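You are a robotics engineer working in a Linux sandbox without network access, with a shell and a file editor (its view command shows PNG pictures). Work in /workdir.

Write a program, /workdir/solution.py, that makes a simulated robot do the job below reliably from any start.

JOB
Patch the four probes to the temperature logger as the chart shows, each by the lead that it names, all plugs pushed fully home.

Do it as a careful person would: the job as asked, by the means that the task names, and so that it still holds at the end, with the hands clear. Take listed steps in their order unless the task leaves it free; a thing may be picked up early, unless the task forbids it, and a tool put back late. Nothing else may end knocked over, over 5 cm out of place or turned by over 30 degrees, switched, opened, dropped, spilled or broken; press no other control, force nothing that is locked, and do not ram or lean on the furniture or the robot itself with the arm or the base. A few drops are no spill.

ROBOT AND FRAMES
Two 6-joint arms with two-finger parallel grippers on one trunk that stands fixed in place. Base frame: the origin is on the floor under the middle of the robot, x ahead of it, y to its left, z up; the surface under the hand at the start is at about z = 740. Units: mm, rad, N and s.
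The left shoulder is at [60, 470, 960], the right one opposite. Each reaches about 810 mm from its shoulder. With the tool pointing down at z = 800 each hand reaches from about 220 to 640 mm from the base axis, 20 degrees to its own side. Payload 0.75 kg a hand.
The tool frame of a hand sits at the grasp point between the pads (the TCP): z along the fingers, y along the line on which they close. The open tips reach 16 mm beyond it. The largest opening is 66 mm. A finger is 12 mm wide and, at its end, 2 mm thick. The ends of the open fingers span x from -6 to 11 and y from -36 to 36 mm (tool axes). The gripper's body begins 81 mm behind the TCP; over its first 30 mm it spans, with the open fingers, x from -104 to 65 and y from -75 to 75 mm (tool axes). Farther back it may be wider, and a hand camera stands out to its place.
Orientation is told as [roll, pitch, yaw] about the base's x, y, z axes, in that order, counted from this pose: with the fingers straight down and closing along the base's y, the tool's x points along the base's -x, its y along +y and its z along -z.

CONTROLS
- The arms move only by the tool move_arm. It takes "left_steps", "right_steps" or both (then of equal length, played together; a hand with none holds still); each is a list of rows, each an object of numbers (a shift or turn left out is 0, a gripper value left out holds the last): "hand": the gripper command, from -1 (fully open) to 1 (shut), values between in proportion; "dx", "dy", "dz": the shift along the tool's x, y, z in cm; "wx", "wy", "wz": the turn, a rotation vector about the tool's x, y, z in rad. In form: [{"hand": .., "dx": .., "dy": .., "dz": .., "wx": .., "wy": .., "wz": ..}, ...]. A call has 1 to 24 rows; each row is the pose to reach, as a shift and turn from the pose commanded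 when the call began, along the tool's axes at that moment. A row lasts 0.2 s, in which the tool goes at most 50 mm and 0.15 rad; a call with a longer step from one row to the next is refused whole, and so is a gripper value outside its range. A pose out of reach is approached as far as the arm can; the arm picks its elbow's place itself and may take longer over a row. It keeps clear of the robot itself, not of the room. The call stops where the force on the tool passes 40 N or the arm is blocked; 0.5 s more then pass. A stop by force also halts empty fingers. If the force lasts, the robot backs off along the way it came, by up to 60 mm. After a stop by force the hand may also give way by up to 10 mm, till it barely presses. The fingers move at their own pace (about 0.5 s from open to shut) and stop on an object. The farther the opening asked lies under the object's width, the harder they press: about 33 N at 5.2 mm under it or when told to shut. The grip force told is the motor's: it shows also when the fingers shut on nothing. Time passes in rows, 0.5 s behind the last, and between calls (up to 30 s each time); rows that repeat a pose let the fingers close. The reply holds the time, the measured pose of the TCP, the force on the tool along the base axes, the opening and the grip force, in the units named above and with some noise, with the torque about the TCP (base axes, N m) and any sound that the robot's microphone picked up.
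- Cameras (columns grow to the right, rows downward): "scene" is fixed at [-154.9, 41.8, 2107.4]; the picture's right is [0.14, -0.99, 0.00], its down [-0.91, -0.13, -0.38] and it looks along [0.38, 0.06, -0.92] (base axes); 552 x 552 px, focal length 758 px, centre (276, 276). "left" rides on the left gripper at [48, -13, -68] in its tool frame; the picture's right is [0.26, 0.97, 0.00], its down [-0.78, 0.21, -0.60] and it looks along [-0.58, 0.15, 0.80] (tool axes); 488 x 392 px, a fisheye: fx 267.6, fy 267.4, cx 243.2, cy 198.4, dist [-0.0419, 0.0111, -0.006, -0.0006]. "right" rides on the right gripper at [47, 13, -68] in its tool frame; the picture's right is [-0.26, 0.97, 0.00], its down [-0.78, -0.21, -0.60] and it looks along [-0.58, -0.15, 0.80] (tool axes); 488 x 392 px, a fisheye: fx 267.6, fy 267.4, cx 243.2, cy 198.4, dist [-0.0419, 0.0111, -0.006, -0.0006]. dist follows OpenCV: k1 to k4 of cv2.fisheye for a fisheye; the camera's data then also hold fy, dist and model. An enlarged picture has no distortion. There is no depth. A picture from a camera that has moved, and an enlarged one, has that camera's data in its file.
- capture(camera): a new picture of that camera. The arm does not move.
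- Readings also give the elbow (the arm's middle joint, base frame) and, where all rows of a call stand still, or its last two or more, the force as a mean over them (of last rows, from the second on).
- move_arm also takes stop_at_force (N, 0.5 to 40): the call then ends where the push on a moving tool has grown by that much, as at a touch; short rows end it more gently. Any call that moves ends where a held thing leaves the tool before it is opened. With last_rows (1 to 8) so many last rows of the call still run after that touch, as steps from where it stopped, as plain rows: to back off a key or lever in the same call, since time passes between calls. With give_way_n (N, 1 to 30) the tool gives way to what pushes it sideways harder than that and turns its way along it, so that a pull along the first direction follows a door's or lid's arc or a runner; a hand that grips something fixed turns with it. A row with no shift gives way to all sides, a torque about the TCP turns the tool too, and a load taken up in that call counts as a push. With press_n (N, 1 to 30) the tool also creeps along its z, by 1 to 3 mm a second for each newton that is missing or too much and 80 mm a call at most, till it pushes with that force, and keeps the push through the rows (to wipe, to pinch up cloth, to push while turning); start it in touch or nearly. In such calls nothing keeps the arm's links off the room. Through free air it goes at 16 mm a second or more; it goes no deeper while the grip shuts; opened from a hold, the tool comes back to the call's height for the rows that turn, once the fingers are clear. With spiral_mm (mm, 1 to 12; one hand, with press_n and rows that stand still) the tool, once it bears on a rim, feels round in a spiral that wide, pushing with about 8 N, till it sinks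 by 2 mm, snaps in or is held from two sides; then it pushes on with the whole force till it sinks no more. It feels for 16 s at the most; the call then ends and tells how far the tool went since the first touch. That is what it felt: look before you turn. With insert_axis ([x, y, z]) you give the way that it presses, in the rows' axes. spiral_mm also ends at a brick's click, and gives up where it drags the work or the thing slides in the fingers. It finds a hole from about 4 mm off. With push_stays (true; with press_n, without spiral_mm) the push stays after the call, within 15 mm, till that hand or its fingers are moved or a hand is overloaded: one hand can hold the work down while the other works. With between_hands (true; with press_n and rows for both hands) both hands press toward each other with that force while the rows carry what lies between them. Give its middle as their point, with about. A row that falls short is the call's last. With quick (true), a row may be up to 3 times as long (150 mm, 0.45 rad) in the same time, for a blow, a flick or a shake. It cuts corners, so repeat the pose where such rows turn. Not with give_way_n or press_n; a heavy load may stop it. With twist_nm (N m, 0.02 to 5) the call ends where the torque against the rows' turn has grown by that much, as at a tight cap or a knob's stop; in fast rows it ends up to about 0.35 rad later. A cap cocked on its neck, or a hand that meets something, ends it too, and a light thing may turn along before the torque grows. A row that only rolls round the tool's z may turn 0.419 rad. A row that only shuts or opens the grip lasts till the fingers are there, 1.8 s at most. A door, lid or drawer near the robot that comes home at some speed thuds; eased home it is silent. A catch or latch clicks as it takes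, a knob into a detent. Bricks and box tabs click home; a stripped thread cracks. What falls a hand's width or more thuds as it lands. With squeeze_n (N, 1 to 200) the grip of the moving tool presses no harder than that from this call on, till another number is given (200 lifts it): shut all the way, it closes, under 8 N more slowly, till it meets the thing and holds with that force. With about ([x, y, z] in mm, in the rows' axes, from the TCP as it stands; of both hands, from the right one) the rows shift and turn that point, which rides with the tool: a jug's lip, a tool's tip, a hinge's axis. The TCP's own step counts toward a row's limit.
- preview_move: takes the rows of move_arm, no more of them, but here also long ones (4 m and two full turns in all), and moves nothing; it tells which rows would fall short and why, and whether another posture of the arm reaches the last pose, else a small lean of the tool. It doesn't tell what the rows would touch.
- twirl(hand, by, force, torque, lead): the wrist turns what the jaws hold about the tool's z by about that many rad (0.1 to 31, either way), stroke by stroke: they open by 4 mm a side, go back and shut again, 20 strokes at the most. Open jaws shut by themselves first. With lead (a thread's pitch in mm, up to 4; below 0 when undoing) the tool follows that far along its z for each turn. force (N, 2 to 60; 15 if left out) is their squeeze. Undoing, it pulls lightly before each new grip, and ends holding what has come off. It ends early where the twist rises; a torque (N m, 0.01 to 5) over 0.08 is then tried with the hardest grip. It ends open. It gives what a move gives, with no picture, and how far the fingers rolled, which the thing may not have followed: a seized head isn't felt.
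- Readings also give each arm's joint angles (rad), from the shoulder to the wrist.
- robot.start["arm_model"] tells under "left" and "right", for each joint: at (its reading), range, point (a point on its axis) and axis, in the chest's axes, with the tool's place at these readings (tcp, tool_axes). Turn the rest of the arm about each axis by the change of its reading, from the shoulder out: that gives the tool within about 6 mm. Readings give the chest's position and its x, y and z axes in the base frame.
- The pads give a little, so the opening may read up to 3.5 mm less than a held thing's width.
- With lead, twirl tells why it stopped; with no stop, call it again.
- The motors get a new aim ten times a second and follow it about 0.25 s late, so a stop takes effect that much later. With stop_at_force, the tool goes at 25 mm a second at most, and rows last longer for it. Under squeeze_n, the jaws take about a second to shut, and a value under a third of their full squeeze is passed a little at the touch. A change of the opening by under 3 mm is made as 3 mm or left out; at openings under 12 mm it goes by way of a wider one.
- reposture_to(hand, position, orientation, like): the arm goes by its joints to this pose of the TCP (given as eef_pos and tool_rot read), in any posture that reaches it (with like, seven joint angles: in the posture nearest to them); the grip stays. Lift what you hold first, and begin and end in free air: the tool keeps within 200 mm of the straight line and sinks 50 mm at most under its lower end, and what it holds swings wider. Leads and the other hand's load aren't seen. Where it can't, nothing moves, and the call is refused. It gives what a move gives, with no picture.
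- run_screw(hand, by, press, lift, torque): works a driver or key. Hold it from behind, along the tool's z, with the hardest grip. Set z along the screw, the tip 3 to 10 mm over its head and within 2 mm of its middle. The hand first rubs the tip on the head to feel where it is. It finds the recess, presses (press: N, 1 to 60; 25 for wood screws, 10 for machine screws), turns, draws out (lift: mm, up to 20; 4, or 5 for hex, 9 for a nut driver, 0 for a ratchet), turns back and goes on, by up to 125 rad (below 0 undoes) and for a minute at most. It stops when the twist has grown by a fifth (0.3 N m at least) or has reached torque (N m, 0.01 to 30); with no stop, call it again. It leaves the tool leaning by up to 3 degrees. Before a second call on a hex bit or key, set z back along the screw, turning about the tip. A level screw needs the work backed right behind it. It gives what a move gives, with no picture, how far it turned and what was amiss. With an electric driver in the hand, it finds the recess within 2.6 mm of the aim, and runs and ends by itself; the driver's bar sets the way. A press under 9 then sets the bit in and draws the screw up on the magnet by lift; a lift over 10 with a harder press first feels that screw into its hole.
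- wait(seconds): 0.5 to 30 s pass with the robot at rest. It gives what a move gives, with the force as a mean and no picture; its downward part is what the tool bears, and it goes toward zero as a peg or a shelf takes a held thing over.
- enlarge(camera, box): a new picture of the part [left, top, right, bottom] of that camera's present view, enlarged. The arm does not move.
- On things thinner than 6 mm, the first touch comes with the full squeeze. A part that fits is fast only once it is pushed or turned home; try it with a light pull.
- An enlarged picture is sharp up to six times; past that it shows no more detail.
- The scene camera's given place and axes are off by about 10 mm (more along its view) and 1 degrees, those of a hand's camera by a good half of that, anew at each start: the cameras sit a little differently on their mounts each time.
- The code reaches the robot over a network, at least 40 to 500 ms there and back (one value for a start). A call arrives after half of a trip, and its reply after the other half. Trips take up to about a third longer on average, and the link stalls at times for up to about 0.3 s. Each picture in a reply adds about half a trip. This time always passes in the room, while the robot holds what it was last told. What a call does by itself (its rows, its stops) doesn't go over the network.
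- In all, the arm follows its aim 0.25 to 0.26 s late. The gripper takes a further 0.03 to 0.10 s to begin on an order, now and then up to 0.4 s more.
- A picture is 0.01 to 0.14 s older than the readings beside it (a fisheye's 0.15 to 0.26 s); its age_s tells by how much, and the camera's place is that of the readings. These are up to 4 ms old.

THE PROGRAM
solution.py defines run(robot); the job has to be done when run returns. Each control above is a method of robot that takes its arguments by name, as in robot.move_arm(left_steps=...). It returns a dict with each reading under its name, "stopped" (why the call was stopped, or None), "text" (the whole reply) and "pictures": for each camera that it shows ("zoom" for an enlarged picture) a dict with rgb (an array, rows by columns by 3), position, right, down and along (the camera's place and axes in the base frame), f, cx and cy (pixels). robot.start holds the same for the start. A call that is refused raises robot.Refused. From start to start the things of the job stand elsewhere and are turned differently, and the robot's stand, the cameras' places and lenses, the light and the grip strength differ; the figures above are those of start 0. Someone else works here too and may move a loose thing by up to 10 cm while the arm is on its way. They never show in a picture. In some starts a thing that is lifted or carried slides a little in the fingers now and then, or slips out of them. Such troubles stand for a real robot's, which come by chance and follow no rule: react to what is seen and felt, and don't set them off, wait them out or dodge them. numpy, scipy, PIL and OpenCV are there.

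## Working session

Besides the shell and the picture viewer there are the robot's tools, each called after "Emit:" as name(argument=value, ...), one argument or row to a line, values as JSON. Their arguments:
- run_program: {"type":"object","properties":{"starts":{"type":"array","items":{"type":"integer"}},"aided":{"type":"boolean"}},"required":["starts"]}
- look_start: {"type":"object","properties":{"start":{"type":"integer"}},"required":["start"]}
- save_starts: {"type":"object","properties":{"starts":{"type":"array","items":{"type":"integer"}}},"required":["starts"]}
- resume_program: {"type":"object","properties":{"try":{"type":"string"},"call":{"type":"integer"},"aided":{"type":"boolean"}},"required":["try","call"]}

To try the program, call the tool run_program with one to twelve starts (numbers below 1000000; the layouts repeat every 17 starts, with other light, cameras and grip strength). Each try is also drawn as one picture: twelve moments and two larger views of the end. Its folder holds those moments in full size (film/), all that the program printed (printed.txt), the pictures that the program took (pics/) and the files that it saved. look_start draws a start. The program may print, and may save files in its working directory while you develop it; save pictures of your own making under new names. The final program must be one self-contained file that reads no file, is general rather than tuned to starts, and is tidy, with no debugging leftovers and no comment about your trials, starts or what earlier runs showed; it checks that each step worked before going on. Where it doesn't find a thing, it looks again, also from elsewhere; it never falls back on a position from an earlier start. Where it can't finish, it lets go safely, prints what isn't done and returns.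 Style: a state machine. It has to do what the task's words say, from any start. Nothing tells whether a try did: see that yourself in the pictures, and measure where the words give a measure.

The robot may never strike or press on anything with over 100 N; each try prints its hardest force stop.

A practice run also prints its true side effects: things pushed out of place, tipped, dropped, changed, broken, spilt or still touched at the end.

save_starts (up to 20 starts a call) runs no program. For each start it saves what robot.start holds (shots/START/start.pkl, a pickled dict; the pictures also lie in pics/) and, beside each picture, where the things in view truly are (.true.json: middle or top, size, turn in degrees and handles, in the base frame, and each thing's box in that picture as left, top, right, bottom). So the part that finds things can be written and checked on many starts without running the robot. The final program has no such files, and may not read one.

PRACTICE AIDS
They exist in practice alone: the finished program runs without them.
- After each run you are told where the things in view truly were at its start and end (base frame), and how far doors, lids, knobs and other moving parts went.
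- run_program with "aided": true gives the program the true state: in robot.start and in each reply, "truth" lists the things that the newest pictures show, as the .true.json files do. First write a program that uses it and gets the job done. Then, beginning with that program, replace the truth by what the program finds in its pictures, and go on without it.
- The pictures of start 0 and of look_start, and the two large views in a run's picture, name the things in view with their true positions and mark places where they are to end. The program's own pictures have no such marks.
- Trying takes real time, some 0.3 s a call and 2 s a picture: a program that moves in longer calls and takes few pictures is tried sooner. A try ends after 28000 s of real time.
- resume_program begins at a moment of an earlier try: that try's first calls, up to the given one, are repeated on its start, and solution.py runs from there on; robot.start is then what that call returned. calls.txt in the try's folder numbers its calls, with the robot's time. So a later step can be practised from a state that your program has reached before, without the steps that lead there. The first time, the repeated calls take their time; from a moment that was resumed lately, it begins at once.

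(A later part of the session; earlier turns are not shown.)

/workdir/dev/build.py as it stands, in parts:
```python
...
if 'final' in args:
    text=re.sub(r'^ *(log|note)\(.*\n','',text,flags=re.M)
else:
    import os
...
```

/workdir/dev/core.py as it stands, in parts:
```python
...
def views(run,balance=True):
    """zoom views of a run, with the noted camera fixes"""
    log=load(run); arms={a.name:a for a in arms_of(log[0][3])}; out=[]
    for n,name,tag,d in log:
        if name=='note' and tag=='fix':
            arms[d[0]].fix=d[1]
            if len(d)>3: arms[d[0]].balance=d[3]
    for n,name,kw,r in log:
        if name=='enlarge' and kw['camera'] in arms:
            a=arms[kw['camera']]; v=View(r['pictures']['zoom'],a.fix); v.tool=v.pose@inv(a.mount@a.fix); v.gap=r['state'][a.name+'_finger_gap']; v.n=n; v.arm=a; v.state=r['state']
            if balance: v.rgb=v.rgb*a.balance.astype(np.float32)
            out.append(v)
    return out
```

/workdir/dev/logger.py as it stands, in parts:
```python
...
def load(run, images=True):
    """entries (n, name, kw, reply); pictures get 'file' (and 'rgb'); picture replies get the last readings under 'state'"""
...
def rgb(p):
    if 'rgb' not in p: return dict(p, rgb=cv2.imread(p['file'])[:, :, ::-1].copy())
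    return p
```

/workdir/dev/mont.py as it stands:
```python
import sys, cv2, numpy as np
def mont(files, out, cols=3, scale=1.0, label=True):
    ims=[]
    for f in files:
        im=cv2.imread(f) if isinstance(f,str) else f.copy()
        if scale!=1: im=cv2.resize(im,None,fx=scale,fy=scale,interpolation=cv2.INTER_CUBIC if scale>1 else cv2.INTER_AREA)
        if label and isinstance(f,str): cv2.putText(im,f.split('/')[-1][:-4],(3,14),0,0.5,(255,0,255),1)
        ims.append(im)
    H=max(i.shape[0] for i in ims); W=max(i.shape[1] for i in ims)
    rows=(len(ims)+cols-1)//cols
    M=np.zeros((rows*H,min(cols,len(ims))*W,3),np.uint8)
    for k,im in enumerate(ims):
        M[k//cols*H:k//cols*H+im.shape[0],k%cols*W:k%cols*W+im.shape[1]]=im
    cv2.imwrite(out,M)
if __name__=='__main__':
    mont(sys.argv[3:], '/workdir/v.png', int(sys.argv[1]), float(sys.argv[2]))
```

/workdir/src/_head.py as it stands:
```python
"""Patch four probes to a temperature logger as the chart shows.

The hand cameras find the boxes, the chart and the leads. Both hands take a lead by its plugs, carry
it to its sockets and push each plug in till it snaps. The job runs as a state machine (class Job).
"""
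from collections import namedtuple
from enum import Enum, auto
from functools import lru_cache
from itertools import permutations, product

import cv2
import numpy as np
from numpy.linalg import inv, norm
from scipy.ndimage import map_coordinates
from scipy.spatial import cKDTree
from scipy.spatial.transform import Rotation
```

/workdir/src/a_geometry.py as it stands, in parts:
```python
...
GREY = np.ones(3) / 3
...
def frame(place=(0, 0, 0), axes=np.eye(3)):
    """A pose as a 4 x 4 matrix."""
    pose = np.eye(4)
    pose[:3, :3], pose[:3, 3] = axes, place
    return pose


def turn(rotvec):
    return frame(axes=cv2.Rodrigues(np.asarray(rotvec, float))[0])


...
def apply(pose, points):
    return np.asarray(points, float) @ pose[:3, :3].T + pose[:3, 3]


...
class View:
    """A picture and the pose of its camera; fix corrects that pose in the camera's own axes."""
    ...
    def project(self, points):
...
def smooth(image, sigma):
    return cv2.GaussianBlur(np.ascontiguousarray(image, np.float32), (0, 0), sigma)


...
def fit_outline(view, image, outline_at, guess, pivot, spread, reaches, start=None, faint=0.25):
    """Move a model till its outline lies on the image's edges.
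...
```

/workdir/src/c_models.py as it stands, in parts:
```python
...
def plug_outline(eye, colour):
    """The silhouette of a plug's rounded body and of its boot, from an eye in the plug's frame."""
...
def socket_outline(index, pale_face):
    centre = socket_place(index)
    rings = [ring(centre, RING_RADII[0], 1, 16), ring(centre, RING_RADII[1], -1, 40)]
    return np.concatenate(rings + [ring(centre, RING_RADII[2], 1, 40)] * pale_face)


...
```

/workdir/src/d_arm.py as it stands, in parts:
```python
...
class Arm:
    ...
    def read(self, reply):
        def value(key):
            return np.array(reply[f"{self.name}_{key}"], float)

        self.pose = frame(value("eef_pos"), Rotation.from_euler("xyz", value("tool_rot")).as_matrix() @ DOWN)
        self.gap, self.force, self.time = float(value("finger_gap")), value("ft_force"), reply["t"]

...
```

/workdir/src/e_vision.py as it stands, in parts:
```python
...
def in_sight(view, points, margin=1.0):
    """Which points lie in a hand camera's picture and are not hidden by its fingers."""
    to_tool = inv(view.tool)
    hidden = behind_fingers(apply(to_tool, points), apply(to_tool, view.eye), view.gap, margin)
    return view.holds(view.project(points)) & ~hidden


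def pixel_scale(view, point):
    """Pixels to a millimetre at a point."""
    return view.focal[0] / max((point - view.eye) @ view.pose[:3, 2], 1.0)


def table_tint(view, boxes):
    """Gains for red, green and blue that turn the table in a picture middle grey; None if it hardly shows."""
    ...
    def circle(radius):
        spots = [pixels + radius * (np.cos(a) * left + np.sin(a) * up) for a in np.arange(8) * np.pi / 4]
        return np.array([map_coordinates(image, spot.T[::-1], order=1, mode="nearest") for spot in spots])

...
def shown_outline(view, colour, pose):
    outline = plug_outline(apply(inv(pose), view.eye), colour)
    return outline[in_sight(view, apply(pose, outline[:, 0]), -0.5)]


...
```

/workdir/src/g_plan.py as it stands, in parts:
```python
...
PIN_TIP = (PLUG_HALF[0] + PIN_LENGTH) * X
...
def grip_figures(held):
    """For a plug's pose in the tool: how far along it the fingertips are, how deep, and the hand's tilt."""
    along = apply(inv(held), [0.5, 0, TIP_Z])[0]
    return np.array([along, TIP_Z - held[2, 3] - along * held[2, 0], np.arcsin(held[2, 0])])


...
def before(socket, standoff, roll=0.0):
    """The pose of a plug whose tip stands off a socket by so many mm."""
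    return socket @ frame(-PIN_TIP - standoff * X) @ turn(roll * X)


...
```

```bash
cd /workdir && cat >> dev/core.py <<'EOF'
import gzip,re
exec(compile(re.sub(r'^ *(log|note)\(.*\n','',open('/workdir/src/z_run.py').read(),flags=re.M),'z_run','exec'))
class _U(pickle.Unpickler):
    def persistent_load(s,p): return None if p=='robot' else globals()[p[4:]]
def job_at(path):
    with gzip.open(path,'rb') as f: return _U(f).load()
def view_of(entry,arm,boxes=True):
    n,name,kw,r=entry
    v=View(rgb(r['pictures']['zoom']),arm.fix); v.tool=v.pose@inv(arm.mount@arm.fix); v.gap=r['state'][arm.name+'_finger_gap']; v.n=n; v.state=r['state']
    t=table_tint(v,arm.boxes.values()); v.rgb=v.rgb*(arm.balance if t is None else t).astype(np.float32); return v
def seated_cases(runs):
    out=[]
    for d in runs:
        lg={e[0]:e for e in load(d,False) if e[1]=='enlarge'}
        for f in sorted(glob.glob(d+'/states/*_release.pkl'),key=lambda s:int(s.split('/')[-1].split('_')[0])):
            n=int(f.split('/')[-1].split('_')[0]); job=job_at(f); e=job.end
            out.append((d[5:],n,e,view_of(lg[n],e.arm)))
    return out
EOF
cat > dev/t12.py <<'EOF'
from core import *
os.chdir('/workdir')
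C=seated_cases(sorted(glob.glob('runs/016_*')))
ims=[]
for d,n,e,v in [C[i] for i in (0,2,8,17,15,27)]:
    fit=v.tool@e.held@turn(e.twist*X); true=before(e.socket,-10,e.roll+e.twist)
    im=cv2.resize(v.rgb[:,:,::-1].clip(0,255).astype(np.uint8),None,fx=1,fy=1)
    for pose,col in ((fit,(255,0,255)),(true,(0,255,255))):
        for q in v.project(apply(pose,shown_outline(v,e.colour,pose)[:,0])): cv2.circle(im,tuple((q*16).astype(int)),9,col,-1,cv2.LINE_AA,4)
    for q in v.project(apply(e.box,socket_outline(e.index,e.pale)[:,0])): cv2.circle(im,tuple((q*16).astype(int)),9,(255,255,0),-1,cv2.LINE_AA,4)
    print(d,n,e,v.rgb.shape,pixel_scale(v,fit[:3,3]),apply(inv(e.socket)@fit,PIN_TIP)); ims.append(im)
mont(ims,'v.png',3,1.0)
EOF
python3 dev/t12.py
```

```text
016_start0 153 the blue plug for socket 4 of the logger (488, 488, 3) 7.019726955335737 [12.712 -0.77  -2.867]
016_start0 455 the red plug for socket 2 of the probe box (488, 488, 3) 6.554017078520284 [10.265  0.003 -1.204]
016_start11 184 the blue plug for socket 4 of the logger (488, 488, 3) 7.826030644989377 [12.369 -0.793 -1.963]
016_start3 192 the yellow plug for socket 1 of the probe box (488, 488, 3) 7.179073828235291 [11.731  0.355 -1.923]
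016_start3 99 the blue plug for socket 3 of the probe box (488, 488, 3) 6.567317715881072 [11.324  0.696 -2.063]
016_start5 383 the yellow plug for socket 1 of the probe box (488, 488, 3) 6.936862007372007 [11.73   0.071 -2.157]
```

View /workdir/v.png

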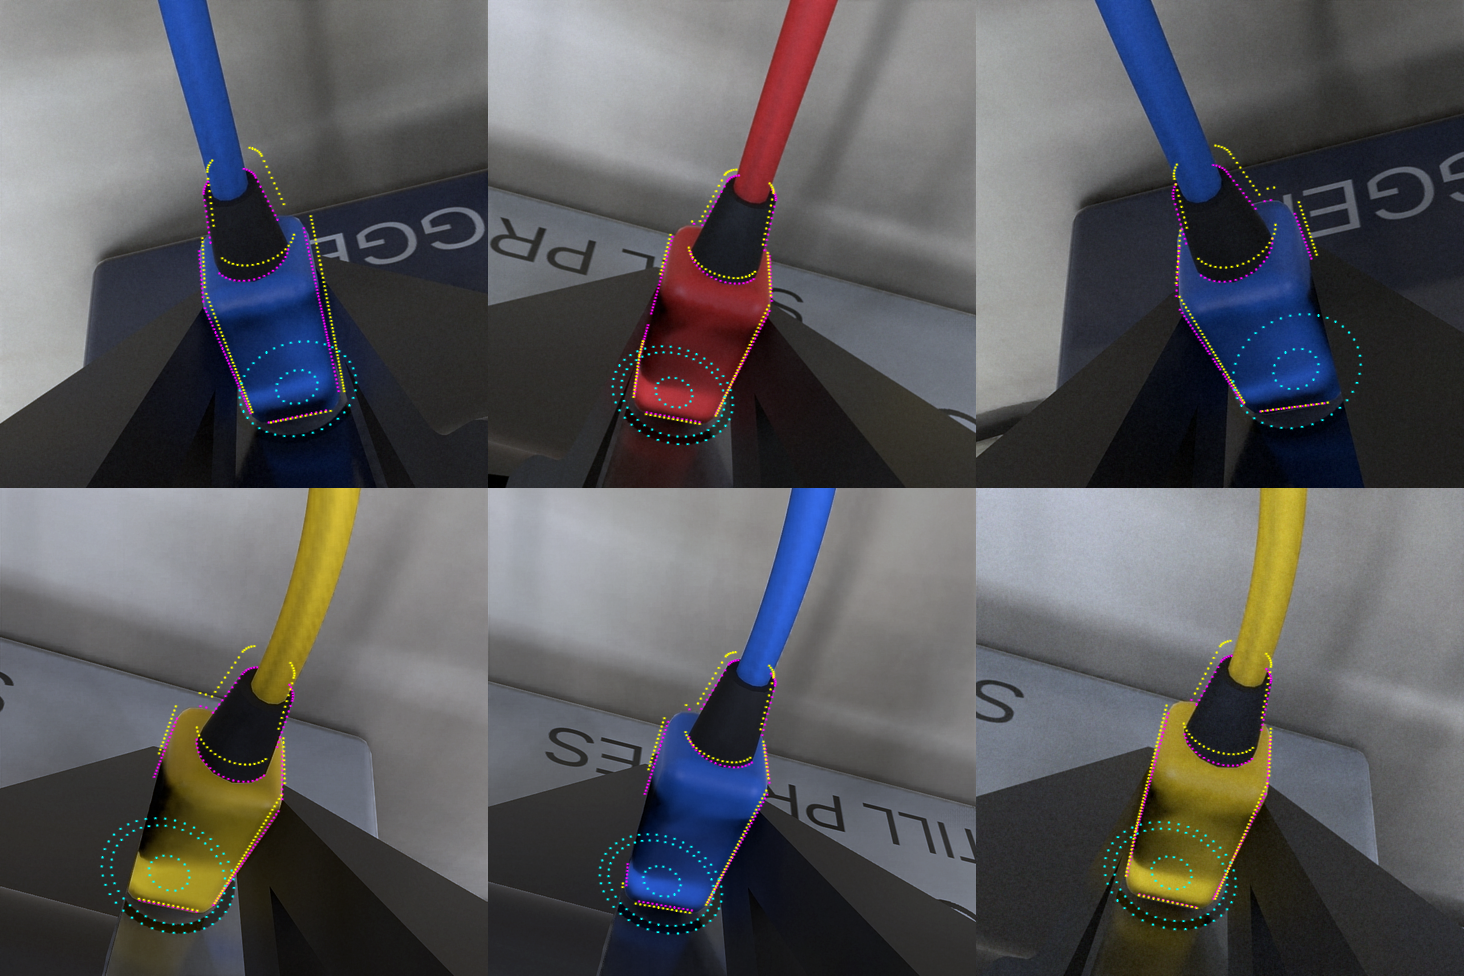

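```bash
cd /workdir && cat > dev/t13.py <<'EOF'
from core import *
import core
from multiprocessing import Pool
os.chdir('/workdir')
C=seated_cases(sorted(glob.glob('runs/016_*')))
def job(par):
    inset,margin,gamma,ys=par; res=[]
    for d,n,e,v in C:
        guess=v.tool@e.held@turn(e.twist*X)
        image=255*((smooth(v.rgb,0.9)+8)/255)**gamma/gamma**0.5*0.7
        def at(pose):
            o=plug_outline(apply(inv(pose),v.eye),e.colour)
            body=np.abs(o[:,3]-GREY).sum(1)>1e-6
            body&=o[:,0,0]>-14.99
            o=o.copy(); o[body,0]+=inset*o[body,2]
            return o[in_sight(v,apply(pose,o[:,0]),margin)]
        g=frame(v.tool[:3,1]*-(inv(v.tool)@guess)[1,3])@guess
        f=fit_outline(v,image,at,g,g,[0.05,0.1,0.03,4,ys,4],(8,6,4,3,2,2,2),guess)
        rel=inv(e.socket)@f.pose
        res.append(np.r_[apply(rel,PIN_TIP),np.degrees([-rel[2,0],rel[1,0]]),grip_figures(inv(v.tool)@f.pose)[1:]*[1,57.3],(inv(v.tool)@f.pose)[1,3]*e.arm.side,f.found.mean(),f.found.sum()])
    return np.array(res)
P=list(product((0,0.2),(-0.5,0.3,1.0),(0.5,1,2),(1,)))
with Pool(8) as p: R=p.map(job,P)
for par,r in zip(P,R): print(par,'mean',r.mean(0).round(2),'sd',r.std(0)[:5].round(2))
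EOF
nproc; python3 dev/t13.py
```

```text
2
(0, -0.5, 0.5, 1) mean [ 11.71  -0.07  -1.95   1.73  -0.01   2.51  19.51   0.45   0.68 100.79] sd [0.93 0.63 0.82 1.27 0.41]
(0, -0.5, 1, 1) mean [ 11.27  -0.02  -1.92   2.48   0.09   2.83  20.27   0.37   0.7  102.62] sd [0.91 0.63 0.99 1.42 0.33]
(0, -0.5, 2, 1) mean [11.07  0.09 -2.13  3.09  0.25  2.87 20.87  0.34  0.61 89.97] sd [0.86 0.63 1.36 2.   0.43]
(0, 0.3, 0.5, 1) mean [11.63 -0.04 -1.96  1.86  0.01  2.55 19.64  0.41  0.74 80.9 ] sd [0.9  0.57 0.9  1.3  0.41]
(0, 0.3, 1, 1) mean [11.24  0.06 -1.82  2.4   0.16  2.89 20.19  0.32  0.74 83.03] sd [0.87 0.49 0.96 1.47 0.41]
(0, 0.3, 2, 1) mean [10.99  0.11 -1.94  2.95  0.26  2.99 20.74  0.27  0.68 77.52] sd [0.86 0.51 1.35 2.03 0.52]
(0, 1.0, 0.5, 1) mean [11.64 -0.02 -1.95  1.83  0.03  2.55 19.62  0.41  0.74 69.59] sd [0.92 0.55 0.88 1.29 0.43]
(0, 1.0, 1, 1) mean [11.31  0.05 -1.87  2.36  0.15  2.82 20.14  0.32  0.74 69.79] sd [0.9  0.49 0.94 1.54 0.42]
(0, 1.0, 2, 1) mean [11.02  0.09 -2.02  3.03  0.23  2.95 20.81  0.23  0.71 67.07] sd [0.9  0.51 1.39 2.07 0.59]
(0.2, -0.5, 0.5, 1) mean [11.36 -0.03 -1.41  1.61  0.01  2.95 19.39  0.42  0.61 93.38] sd [0.84 0.6  0.78 1.28 0.4 ]
(0.2, -0.5, 1, 1) mean [10.92 -0.   -1.36  2.3   0.09  3.26 20.08  0.36  0.62 93.48] sd [0.78 0.66 0.93 1.39 0.4 ]
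(0.2, -0.5, 2, 1) mean [10.53  0.12 -1.65  3.24  0.29  3.35 21.03  0.31  0.55 85.45] sd [0.8  0.66 1.12 1.95 0.43]
(0.2, 0.3, 0.5, 1) mean [11.39 -0.04 -1.49  1.66 -0.01  2.9  19.44  0.44  0.64 76.24] sd [0.88 0.63 0.8  1.33 0.43]
(0.2, 0.3, 1, 1) mean [10.94  0.03 -1.44  2.35  0.11  3.21 20.13  0.35  0.65 77.  ] sd [0.8  0.62 0.98 1.43 0.41]
(0.2, 0.3, 2, 1) mean [10.57  0.18 -1.68  3.22  0.34  3.32 21.    0.33  0.61 73.69] sd [0.78 0.66 1.18 1.94 0.47]
(0.2, 1.0, 0.5, 1) mean [11.56 -0.02 -1.65  1.61  0.01  2.73 19.39  0.5   0.68 64.07] sd [0.9  0.72 0.99 1.38 0.4 ]
(0.2, 1.0, 1, 1) mean [11.07  0.05 -1.7   2.48  0.12  3.02 20.26  0.42  0.67 62.72] sd [0.81 0.7  1.1  1.45 0.43]
(0.2, 1.0, 2, 1) mean [10.66  0.13 -1.84  3.3   0.28  3.2  21.08  0.34  0.67 63.79] sd [0.79 0.67 1.18 1.88 0.48]
```

```bash
cd /workdir && wc -l src/* dev/*.py && cat src/_head.py src/a_geometry.py src/b_kinematics.py src/c_models.py
```

```text
    16 src/_head.py
   190 src/a_geometry.py
    63 src/b_kinematics.py
   152 src/c_models.py
   179 src/d_arm.py
   236 src/e_vision.py
    80 src/f_chart.py
   144 src/g_plan.py
   561 src/z_run.py
    17 dev/base.py
    13 dev/build.py
    49 dev/core.py
    16 dev/drift.py
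    28 dev/exp1.py
    60 dev/exp2.py
    70 dev/exp3.py
    17 dev/exp4.py
    16 dev/exp5.py
    18 dev/exp6.py
    57 dev/exp7.py
    45 dev/fingers.py
    49 dev/fingers2.py
    20 dev/fric.py
    22 dev/fric2.py
    39 dev/logger.py
    31 dev/metro.py
    16 dev/mont.py
    32 dev/plugcal.py
    17 dev/pushes.py
    25 dev/ringcal.py
     7 dev/show.py
    19 dev/stiff.py
    18 dev/t1.py
     9 dev/t10.py
    23 dev/t11.py
    12 dev/t12.py
    24 dev/t13.py
    15 dev/t2.py
    10 dev/t3.py
     7 dev/t4.py
    35 dev/t5.py
    16 dev/t6.py
    14 dev/t7.py
    13 dev/t8.py
    21 dev/t9.py
    40 dev/tail.py
  2561 total
"""Patch four probes to a temperature logger as the chart shows.

The hand cameras find the boxes, the chart and the leads. Both hands take a lead by its plugs, carry
it to its sockets and push each plug in till it snaps. The job runs as a state machine (class Job).
"""
from collections import namedtuple
from enum import Enum, auto
from functools import lru_cache
from itertools import permutations, product

import cv2
import numpy as np
from numpy.linalg import inv, norm
from scipy.ndimage import map_coordinates
from scipy.spatial import cKDTree
from scipy.spatial.transform import Rotation
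# --------------------------------------------------------------------------- geometry

X, Y, Z = np.eye(3)
GREY = np.ones(3) / 3


def unit(v):
    v = np.asarray(v, float)
    return v / np.maximum(np.linalg.norm(v, axis=-1, keepdims=True), 1e-9)


def frame(place=(0, 0, 0), axes=np.eye(3)):
    """A pose as a 4 x 4 matrix."""
    pose = np.eye(4)
    pose[:3, :3], pose[:3, 3] = axes, place
    return pose


def turn(rotvec):
    return frame(axes=cv2.Rodrigues(np.asarray(rotvec, float))[0])


def rotvec(pose):
    return Rotation.from_matrix(pose[:3, :3]).as_rotvec()


def nudge(six):
    """The pose that turns by six[:3] and shifts by six[3:]."""
    return frame(six[3:]) @ turn(six[:3])


def apply(pose, points):
    return np.asarray(points, float) @ pose[:3, :3].T + pose[:3, 3]


def gap_between(a, b):
    """Distance and angle between two poses."""
    return norm(a[:3, 3] - b[:3, 3]), norm(rotvec(inv(a) @ b))


def raised(pose, height):
    return frame(height * Z) @ pose


def heading(pose):
    return np.arctan2(pose[1, 0], pose[0, 0])


def wrapped(angle, about=0.0):
    """The same angle, within half a turn of another."""
    return (angle - about + np.pi) % (2 * np.pi) - np.pi + about


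def grid(*ranges):
    return np.stack(np.meshgrid(*ranges, indexing="ij"), -1).reshape(-1, len(ranges))


# --------------------------------------------------------------------------- pictures

class View:
    """A picture and the pose of its camera; fix corrects that pose in the camera's own axes."""

    def __init__(self, picture, fix=np.eye(4)):
        axes = np.stack([picture[key] for key in ("right", "down", "along")], 1)
        self.pose = frame(picture["position"], Rotation.from_matrix(axes).as_matrix()) @ fix
        self.focal = np.array([picture["f"], picture.get("fy", picture["f"])])
        self.centre = np.array([picture["cx"], picture["cy"]]) - 0.5
        self.dist = picture.get("dist") if picture.get("model") == "fisheye" else None
        self.rgb = np.asarray(picture.get("rgb", np.zeros((1, 1, 3))), np.float32)

    @property
    def eye(self):
        return self.pose[:3, 3]

    def project(self, points):
        local = (np.asarray(points, float) - self.eye) @ self.pose[:3, :3]
        if self.dist is None:
            flat = local[..., :2] / np.maximum(local[..., 2:], 1e-3)
        else:
            radius = np.maximum(norm(local[..., :2], axis=-1, keepdims=True), 1e-9)
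            angle = np.minimum(np.arctan2(radius, local[..., 2:]), 1.5)
            bent = angle * (1 + sum(k * angle ** (2 * i + 2) for i, k in enumerate(self.dist)))
            flat = local[..., :2] * bent / radius
        return flat * self.focal + self.centre

    def rays(self, pixels):
        """Directions through pixels of an enlarged (undistorted) picture."""
        flat = (np.asarray(pixels, float) - self.centre) / self.focal
        return unit(np.concatenate([flat, np.ones_like(flat[..., :1])], -1)) @ self.pose[:3, :3].T

    def holds(self, pixels, margin=1.0):
        size = np.array(self.rgb.shape[1::-1]) - 1
        return np.all((pixels >= margin) & (pixels <= size - margin), -1)


def sample(image, pixels):
    """Bilinear values of a colour image."""
    where = [pixels[..., 1], pixels[..., 0]]
    return np.stack([map_coordinates(image[..., k], where, order=1, mode="nearest") for k in range(3)], -1)


def smooth(image, sigma):
    return cv2.GaussianBlur(np.ascontiguousarray(image, np.float32), (0, 0), sigma)


# An outline is an array of samples, each a point, a tangent, the way in which the picture rises
# across the edge, and the mix of red, green and blue that rises.

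def edge(start, end, count, towards, mix=GREY):
    points = start + np.linspace(0, 1, count)[:, None] * (end - start)
    return np.stack(np.broadcast_arrays(points, unit(end - start), towards, mix), 1)


def ring(centre, radius, outward, count, mix=GREY):
    """A circle about the x axis; the picture rises outward (1) or inward (-1)."""
    angles = np.arange(count) * 2 * np.pi / count
    spokes = np.outer(np.cos(angles), Y) + np.outer(np.sin(angles), Z)
    return np.stack(np.broadcast_arrays(centre + radius * spokes, np.cross(X, spokes), outward * spokes, mix), 1)


def project_outline(view, pose, outline):
    """Pixels of an outline, and there the unit normals that point to its brighter side."""
    points, tangents, towards = outline[:, 0], outline[:, 1], outline[:, 2]
    pixels, ahead, beside = view.project(apply(pose, [points, points + 0.1 * tangents, points + 0.1 * towards]))
    normals = unit((ahead - pixels)[:, ::-1] * [1, -1])
    return pixels, normals * np.sign(np.sum(normals * (beside - pixels), 1))[:, None]


def find_edges(image, pixels, normals, mixes, reach):
    """Along each normal, the offset to the best rising edge and its steepness."""
    steps = np.arange(-np.ceil(reach) - 1.5, np.ceil(reach) + 1.6, 0.5)
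    profile = np.sum(sample(image, pixels[:, None] + steps[:, None] * normals[:, None]) * mixes[:, None], -1)
    slope, steps = profile[:, 2:] - profile[:, :-2], steps[1:-1]
    inner = slope[:, 1:-1]
    peak = (inner >= slope[:, :-2]) & (inner >= slope[:, 2:])
    best = np.argmax(np.where(peak, inner, 0) * np.exp(-0.5 * (steps[1:-1] / reach) ** 2), 1)
    rows = np.arange(len(best))
    before, at, after = (slope[rows, best + k] for k in range(3))
    shift = np.clip(0.5 * (before - after) / np.minimum(before - 2 * at + after, -1e-6), -1, 1)
    return steps[best + 1] + 0.5 * shift, np.where(peak[rows, best], at, 0)


Fit = namedtuple("Fit", "pose found sigma")


def fit_outline(view, image, outline_at, guess, pivot, spread, reaches, start=None, faint=0.25):
    """Move a model till its outline lies on the image's edges.

    The pose may differ from guess by about spread (turns, then shifts, in the pivot's axes).
    Returns the pose, which outline samples met an edge, and the spread that is left.
    """
    spread = np.asarray(spread, float)
    relative = inv(pivot) @ guess
    offset = np.eye(4) if start is None else inv(pivot) @ start @ inv(relative)
    six = np.r_[rotvec(offset), offset[:3, 3]]
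    steps = np.diag([1e-4] * 3 + [1e-2] * 3)
    for reach in reaches:
        pose = pivot @ nudge(six) @ relative
        outline = outline_at(pose)
        if len(outline) < 8:
            return Fit(pose, np.zeros(1, bool), spread)
        pixels, normals = project_outline(view, pose, outline)
        offsets, steepness = find_edges(image, pixels, normals, outline[:, 3], reach)
        steepness *= view.holds(pixels, 3)
        usable = steepness > max(faint * np.percentile(steepness, 85), 1.0)
        targets = np.sum(pixels * normals, 1) + offsets

        def misses(value):
            moved = apply(pivot @ nudge(value) @ relative, outline[:, 0])
            return np.sum(view.project(moved) * normals, 1) - targets

        for scale in (reach, reach / 2, reach / 3, reach / 3):
            miss = misses(six)
            slopes = np.stack([(misses(six + step) - miss) / step.sum() for step in steps], 1)
            weights = usable / (1 + (miss / scale) ** 2) ** 2 / (0.8 + 0.4 * reach) ** 2
            normal = slopes.T @ (slopes * weights[:, None]) + np.diag(spread ** -2.0)
            six = six - np.linalg.solve(normal, slopes.T @ (weights * miss) + six / spread ** 2)
    found = usable & (np.abs(misses(six)) < 1.0)
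    return Fit(pivot @ nudge(six) @ relative, found, np.sqrt(np.diag(inv(normal))))


def best_shift(view, image, outline, pose, shifts, width):
    """Of some shifts in the base frame, the one that lays the outline on the best edges: score and pose."""
    _, normals = project_outline(view, pose, outline)
    pixels = view.project(apply(pose, outline[:, 0]) + shifts[:, None])
    soft = smooth(image, 0.6 * width)
    rise = sample(soft, pixels + width * normals) - sample(soft, pixels - width * normals)
    rise = np.sum(rise * outline[:, 3], -1)
    scores = np.mean(np.sign(rise) * np.sqrt(np.abs(rise)) * view.holds(pixels), 1)
    return scores.max(), frame(shifts[np.argmax(scores)]) @ pose
# --------------------------------------------------------------------------- kinematics

DOWN = np.diag([-1.0, 1.0, -1.0])       # the tool's axes with the fingers straight down
MOVING = [0, 1, 3, 4, 5, 6]             # the third of the seven joint readings is a dummy


class Linkage:
    """Forward and inverse kinematics of one arm, from the model that the robot gives."""

    def __init__(self, model, chest):
        self.rest = np.array(model["at"])[MOVING]
        self.limits = np.array(model["range"])[MOVING]
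        self.points = apply(chest, model["point"])[MOVING]
        self.axes = unit(np.array(model["axis"])[MOVING] @ chest[:3, :3].T)
        self.tool = chest @ frame(model["tcp"], Rotation.from_matrix(np.transpose(model["tool_axes"])).as_matrix())

    def forward(self, joints):
        """The tool's pose, and how it turns and shifts with each joint."""
        chain, points, axes = np.eye(4), [], []
        for point, axis, change in zip(self.points, self.axes, joints - self.rest):
            points.append(apply(chain, point))
            axes.append(chain[:3, :3] @ axis)
            link = turn(axis * change)
            link[:3, 3] = point - link[:3, :3] @ point
            chain = chain @ link
        pose = chain @ self.tool
        return pose, np.vstack([np.transpose(axes), np.cross(axes, pose[:3, 3] - points).T])

    def solve(self, pose):
        """Joint angles for a pose with the elbow up and the wrist bent down; None out of reach."""
        shoulder, elbow, wrist = self.points[[1, 2, 4]]
        upper, fore = norm(elbow - shoulder), norm(wrist - elbow)
        reach = apply(pose @ inv(self.tool), wrist) - shoulder
        span = norm(reach)
        if not abs(upper - fore) + 1 < span < upper + fore - 1:
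            return None

        def bearing(v):
            return np.arctan2(v[1], v[0])

        def dip(v):
            return np.arctan2(norm(v[:2]), v[2])

        def opposite(a, b, c):
            return np.arccos((a * a + b * b - c * c) / (2 * a * b))

        joints = self.rest.copy()
        joints[0] += self.axes[0, 2] * (bearing(reach) - bearing(wrist - shoulder))
        for sign, v in ((1, reach), (-1, wrist - shoulder)):
            joints[1] += sign * (dip(v) - opposite(upper, norm(v), fore))
            joints[2] -= sign * opposite(upper, fore, norm(v))
        joints[3:] = 0
        straight, slopes = self.forward(joints)
        roll, bend = slopes[:3, 3], slopes[:3, 4]
        basis = np.stack([np.cross(bend, roll), bend, roll], 1)
        rest = basis.T @ pose[:3, :3] @ straight[:3, :3].T @ basis
        joints[3:] = (np.arctan2(rest[1, 2], rest[0, 2]), np.arccos(np.clip(rest[2, 2], -1, 1)),
                      np.arctan2(rest[2, 1], -rest[2, 0]) * np.sign(slopes[:3, 5] @ roll))
        return joints

    def slack(self, joints):
        """The least angle that any joint has left to the end of its range."""
        return min(np.min(joints - self.limits[:, 0]), np.min(self.limits[:, 1] - joints))
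# --------------------------------------------------------------------------- the things and their outlines

TABLE_Z = 740.0
TIP_Z = 16.0                            # the fingertips, in the tool frame
FULL_GAP = 66.0
PLUG_HALF = np.array([15.0, 7.0, 7.0])  # a plug's body; its x points along the pin
PLUG_ROUND = 2.5
PIN_LENGTH = 10.0
BOOT_LENGTH = 10.0                      # the black sleeve where the cord leaves the body
BOOT_RADII = (3.05, 4.8)
CORD_RADIUS = 2.0
PITCH = 56.0                            # from socket to socket
SOCKET_Z = 42.0
RING_RADII = (3.25, 9.15, 10.6)          # the hole, the bright ring and the dark rim round it

# A lead's look against the grey-balanced table: its hue, how vivid it is at the least (blue has to
# outdo the logger), and the mix of red, green and blue that shows its edges.
Look = namedtuple("Look", "hue vivid mix")
COLOURS = {"red": Look(0, 1.0, X - Y), "yellow": Look(87, 1.0, Y - Z),
           "green": Look(158, 1.0, Y - X), "blue": Look(245, 1.5, Z - X)}


def finger_outline(gap):
    """The edges of both fingertips as the hand's camera sees them, in the tool frame."""
    parts = []
    for side in (1, -1):
        flip = np.array([1, side, 1])
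        near, far = np.array([5.44, gap / 2, TIP_Z]), np.array([-4.35, gap / 2, TIP_Z])
        outer, inner = np.array([0.204, 0.435, -1]), np.array([-0.352, 0.096, -1])
        corner = near + 1.93 * Y
        parts += [edge((corner + 2 * outer) * flip, (corner + 16 * outer) * flip, 14, X + Z),
                  edge((near - 1.5 * X) * flip, (far + 1.5 * X) * flip, 10, (Z - Y) * flip),
                  edge((far + 2 * inner) * flip, (far + 24 * inner) * flip, 14, (-X - Y) * flip)]
    return np.concatenate(parts)


def behind_fingers(points, eye, gap, margin):
    """Which points (tool frame) the fingers hide from the eye."""
    depths = np.arange(0.0, 72.0, 1.5)
    share = (TIP_Z - depths - eye[2]) / np.maximum(points[:, 2:] - eye[2], 1e-3)
    x, y = (eye[k] + share * (points[:, k:k + 1] - eye[k]) for k in (0, 1))
    y = np.abs(y) - gap / 2
    inside = ((share < 1) & (x > -4.35 - 0.352 * depths - margin) & (x < 5.44 + 0.21 * depths + margin)
              & (y > 0.096 * depths - margin) & (y < 2 + 0.44 * depths + margin))
    return inside.any(1)


@lru_cache(maxsize=None)
def gripper_hull(gap):
    """Points on the outside of the fingers, their rail, the cameras and the wrist, in the tool frame."""
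    depths = np.arange(0.0, 97.0, 8.0)
    width = gap / 2 + np.minimum(2 + 0.42 * depths, 26)
    edges = np.maximum(-4.4 - 0.352 * depths, -26), np.minimum(5.5 + 0.21 * depths, 22)
    fingers = [np.stack([x, side * width, TIP_Z - depths], 1) for x in edges for side in (1, -1)]
    return np.concatenate(fingers + [grid([-25, 32], np.arange(-75, 76, 15), [-81, -95, -108]),
                                     grid([-104, -80, -55], [-24, 0, 24], [-92, -128]),
                                     grid([45, 65], [-25, 0, 25], [-58, -85]),
                                     grid([-32, 32], [-36, 36], [-130, -165, -200])])


def behind_block(points, eye, low, high):
    """Which points an upright block, given by two corners, hides from the eye."""
    sight = points - eye
    sight = np.where(np.abs(sight) < 1e-6, 1e-6, sight)
    first, second = (low - eye) / sight, (high - eye) / sight
    enter, leave = np.minimum(first, second).max(1), np.maximum(first, second).min(1)
    return (enter < leave) & (enter < 1) & (leave > 0)


def behind_plug(points, eye, margin):
    """Which points (plug frame) a plug's body hides from the eye."""
    return behind_block(points, eye, -PLUG_HALF - margin, PLUG_HALF + margin)


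def behind_rod(points, eye, xs, radii):
    """Which points (plug frame) a round part on the plug's axis hides from the eye."""
    share = np.linspace(0.6, 0.995, 80)[:, None]
    spots = eye + share * (points - eye)[:, None]
    radius = np.interp(spots[..., 0], xs, radii, left=0, right=0)
    return np.any(norm(spots[..., 1:], axis=-1) < radius, 1)


def plug_outline(eye, colour):
    """The silhouette of a plug's rounded body and of its boot, from an eye in the plug's frame."""
    mix = COLOURS[colour].mix
    core, body = PLUG_HALF - PLUG_ROUND, []
    for k, axis in enumerate(np.eye(3)):
        others = [i for i in range(3) if i != k]
        for signs in grid((1, -1), (1, -1)):
            middle = np.zeros(3)
            middle[others] = signs * core[others]
            sight = (eye - middle) * (1 - axis)
            lean = min(PLUG_ROUND / norm(sight), 1.0)
            for way in (1, -1):
                normal = lean * unit(sight) + way * np.sqrt(1 - lean ** 2) * np.cross(axis, unit(sight))
                if np.all(normal[others] * signs >= 0):
                    touch = middle + PLUG_ROUND * normal
                    body.append(edge(touch - core[k] * axis, touch + core[k] * axis, int(3 * core[k]), -normal, mix))
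    body = np.concatenate(body)
    base, end = -PLUG_HALF[0], -PLUG_HALF[0] - BOOT_LENGTH
    body = body[~behind_rod(body[:, 0], eye, (end, base), np.add(BOOT_RADII, 0.7))]

    sight = unit(eye * (1 - X))
    boot = []
    for way in (1, -1):
        lean = BOOT_RADII[1] / norm(eye[1:])
        slope = (BOOT_RADII[1] - BOOT_RADII[0]) / BOOT_LENGTH
        lean = np.clip(lean + slope * (eye[0] - base) / norm(eye[1:]), -1, 1)
        normal = lean * sight + way * np.sqrt(1 - lean ** 2) * np.cross(X, sight)
        boot.append(edge(end * X + BOOT_RADII[0] * normal, base * X + BOOT_RADII[1] * normal, 14, normal)[1:-4])
    boot = np.concatenate(boot)
    parts = [body, boot[~behind_plug(boot[:, 0], eye, 0.3)]]
    if eye[0] < base - 10:
        collar = ring(base * X, BOOT_RADII[1], 1, 48, mix)
        rim = ring(end * X, BOOT_RADII[0], 1, 48)
        clear = np.abs(rim[:, 0] @ np.cross(X, sight)) > CORD_RADIUS
        parts += [collar[collar[:, 2] @ sight > 0.3], rim[clear & (rim[:, 2] @ sight < 0)]]
    return np.concatenate(parts)


def socket_place(index):
    """A socket in its box's frame: x into the face, y to the left, z up, from the middle of the row."""
    return (1.5 - index) * PITCH * Y


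def socket_outline(index, pale_face):
    centre = socket_place(index)
    rings = [ring(centre, RING_RADII[0], 1, 16), ring(centre, RING_RADII[1], -1, 40)]
    return np.concatenate(rings + [ring(centre, RING_RADII[2], 1, 40)] * pale_face)


class Box:
    """The pale probe box or the dark logger; its pose is that of the middle of its row of sockets."""

    def __init__(self, pose, pale):
        self.pose, self.pale = pose, pale
        depth, height = (80, 95) if pale else (120, 130)
        self.low, self.high = np.array([0, -122, -SOCKET_Z - 30]), np.array([depth, 122, height - SOCKET_Z])

    def socket(self, index):
        return self.pose @ frame(socket_place(index))

    def hides(self, points, eye, margin=0.0):
        """Which points the box hides, with its face put forward by a margin."""
        to_box = inv(self.pose)
        return behind_block(apply(to_box, points), apply(to_box, eye), self.low - margin * X, self.high)

    def distances(self, points):
        """How far points are from the box; below 0 inside it."""
        local = apply(inv(self.pose), points)
        outside = np.maximum(self.low - local, local - self.high)
        return norm(np.maximum(outside, 0), axis=-1) + np.minimum(outside.max(-1), 0)
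```

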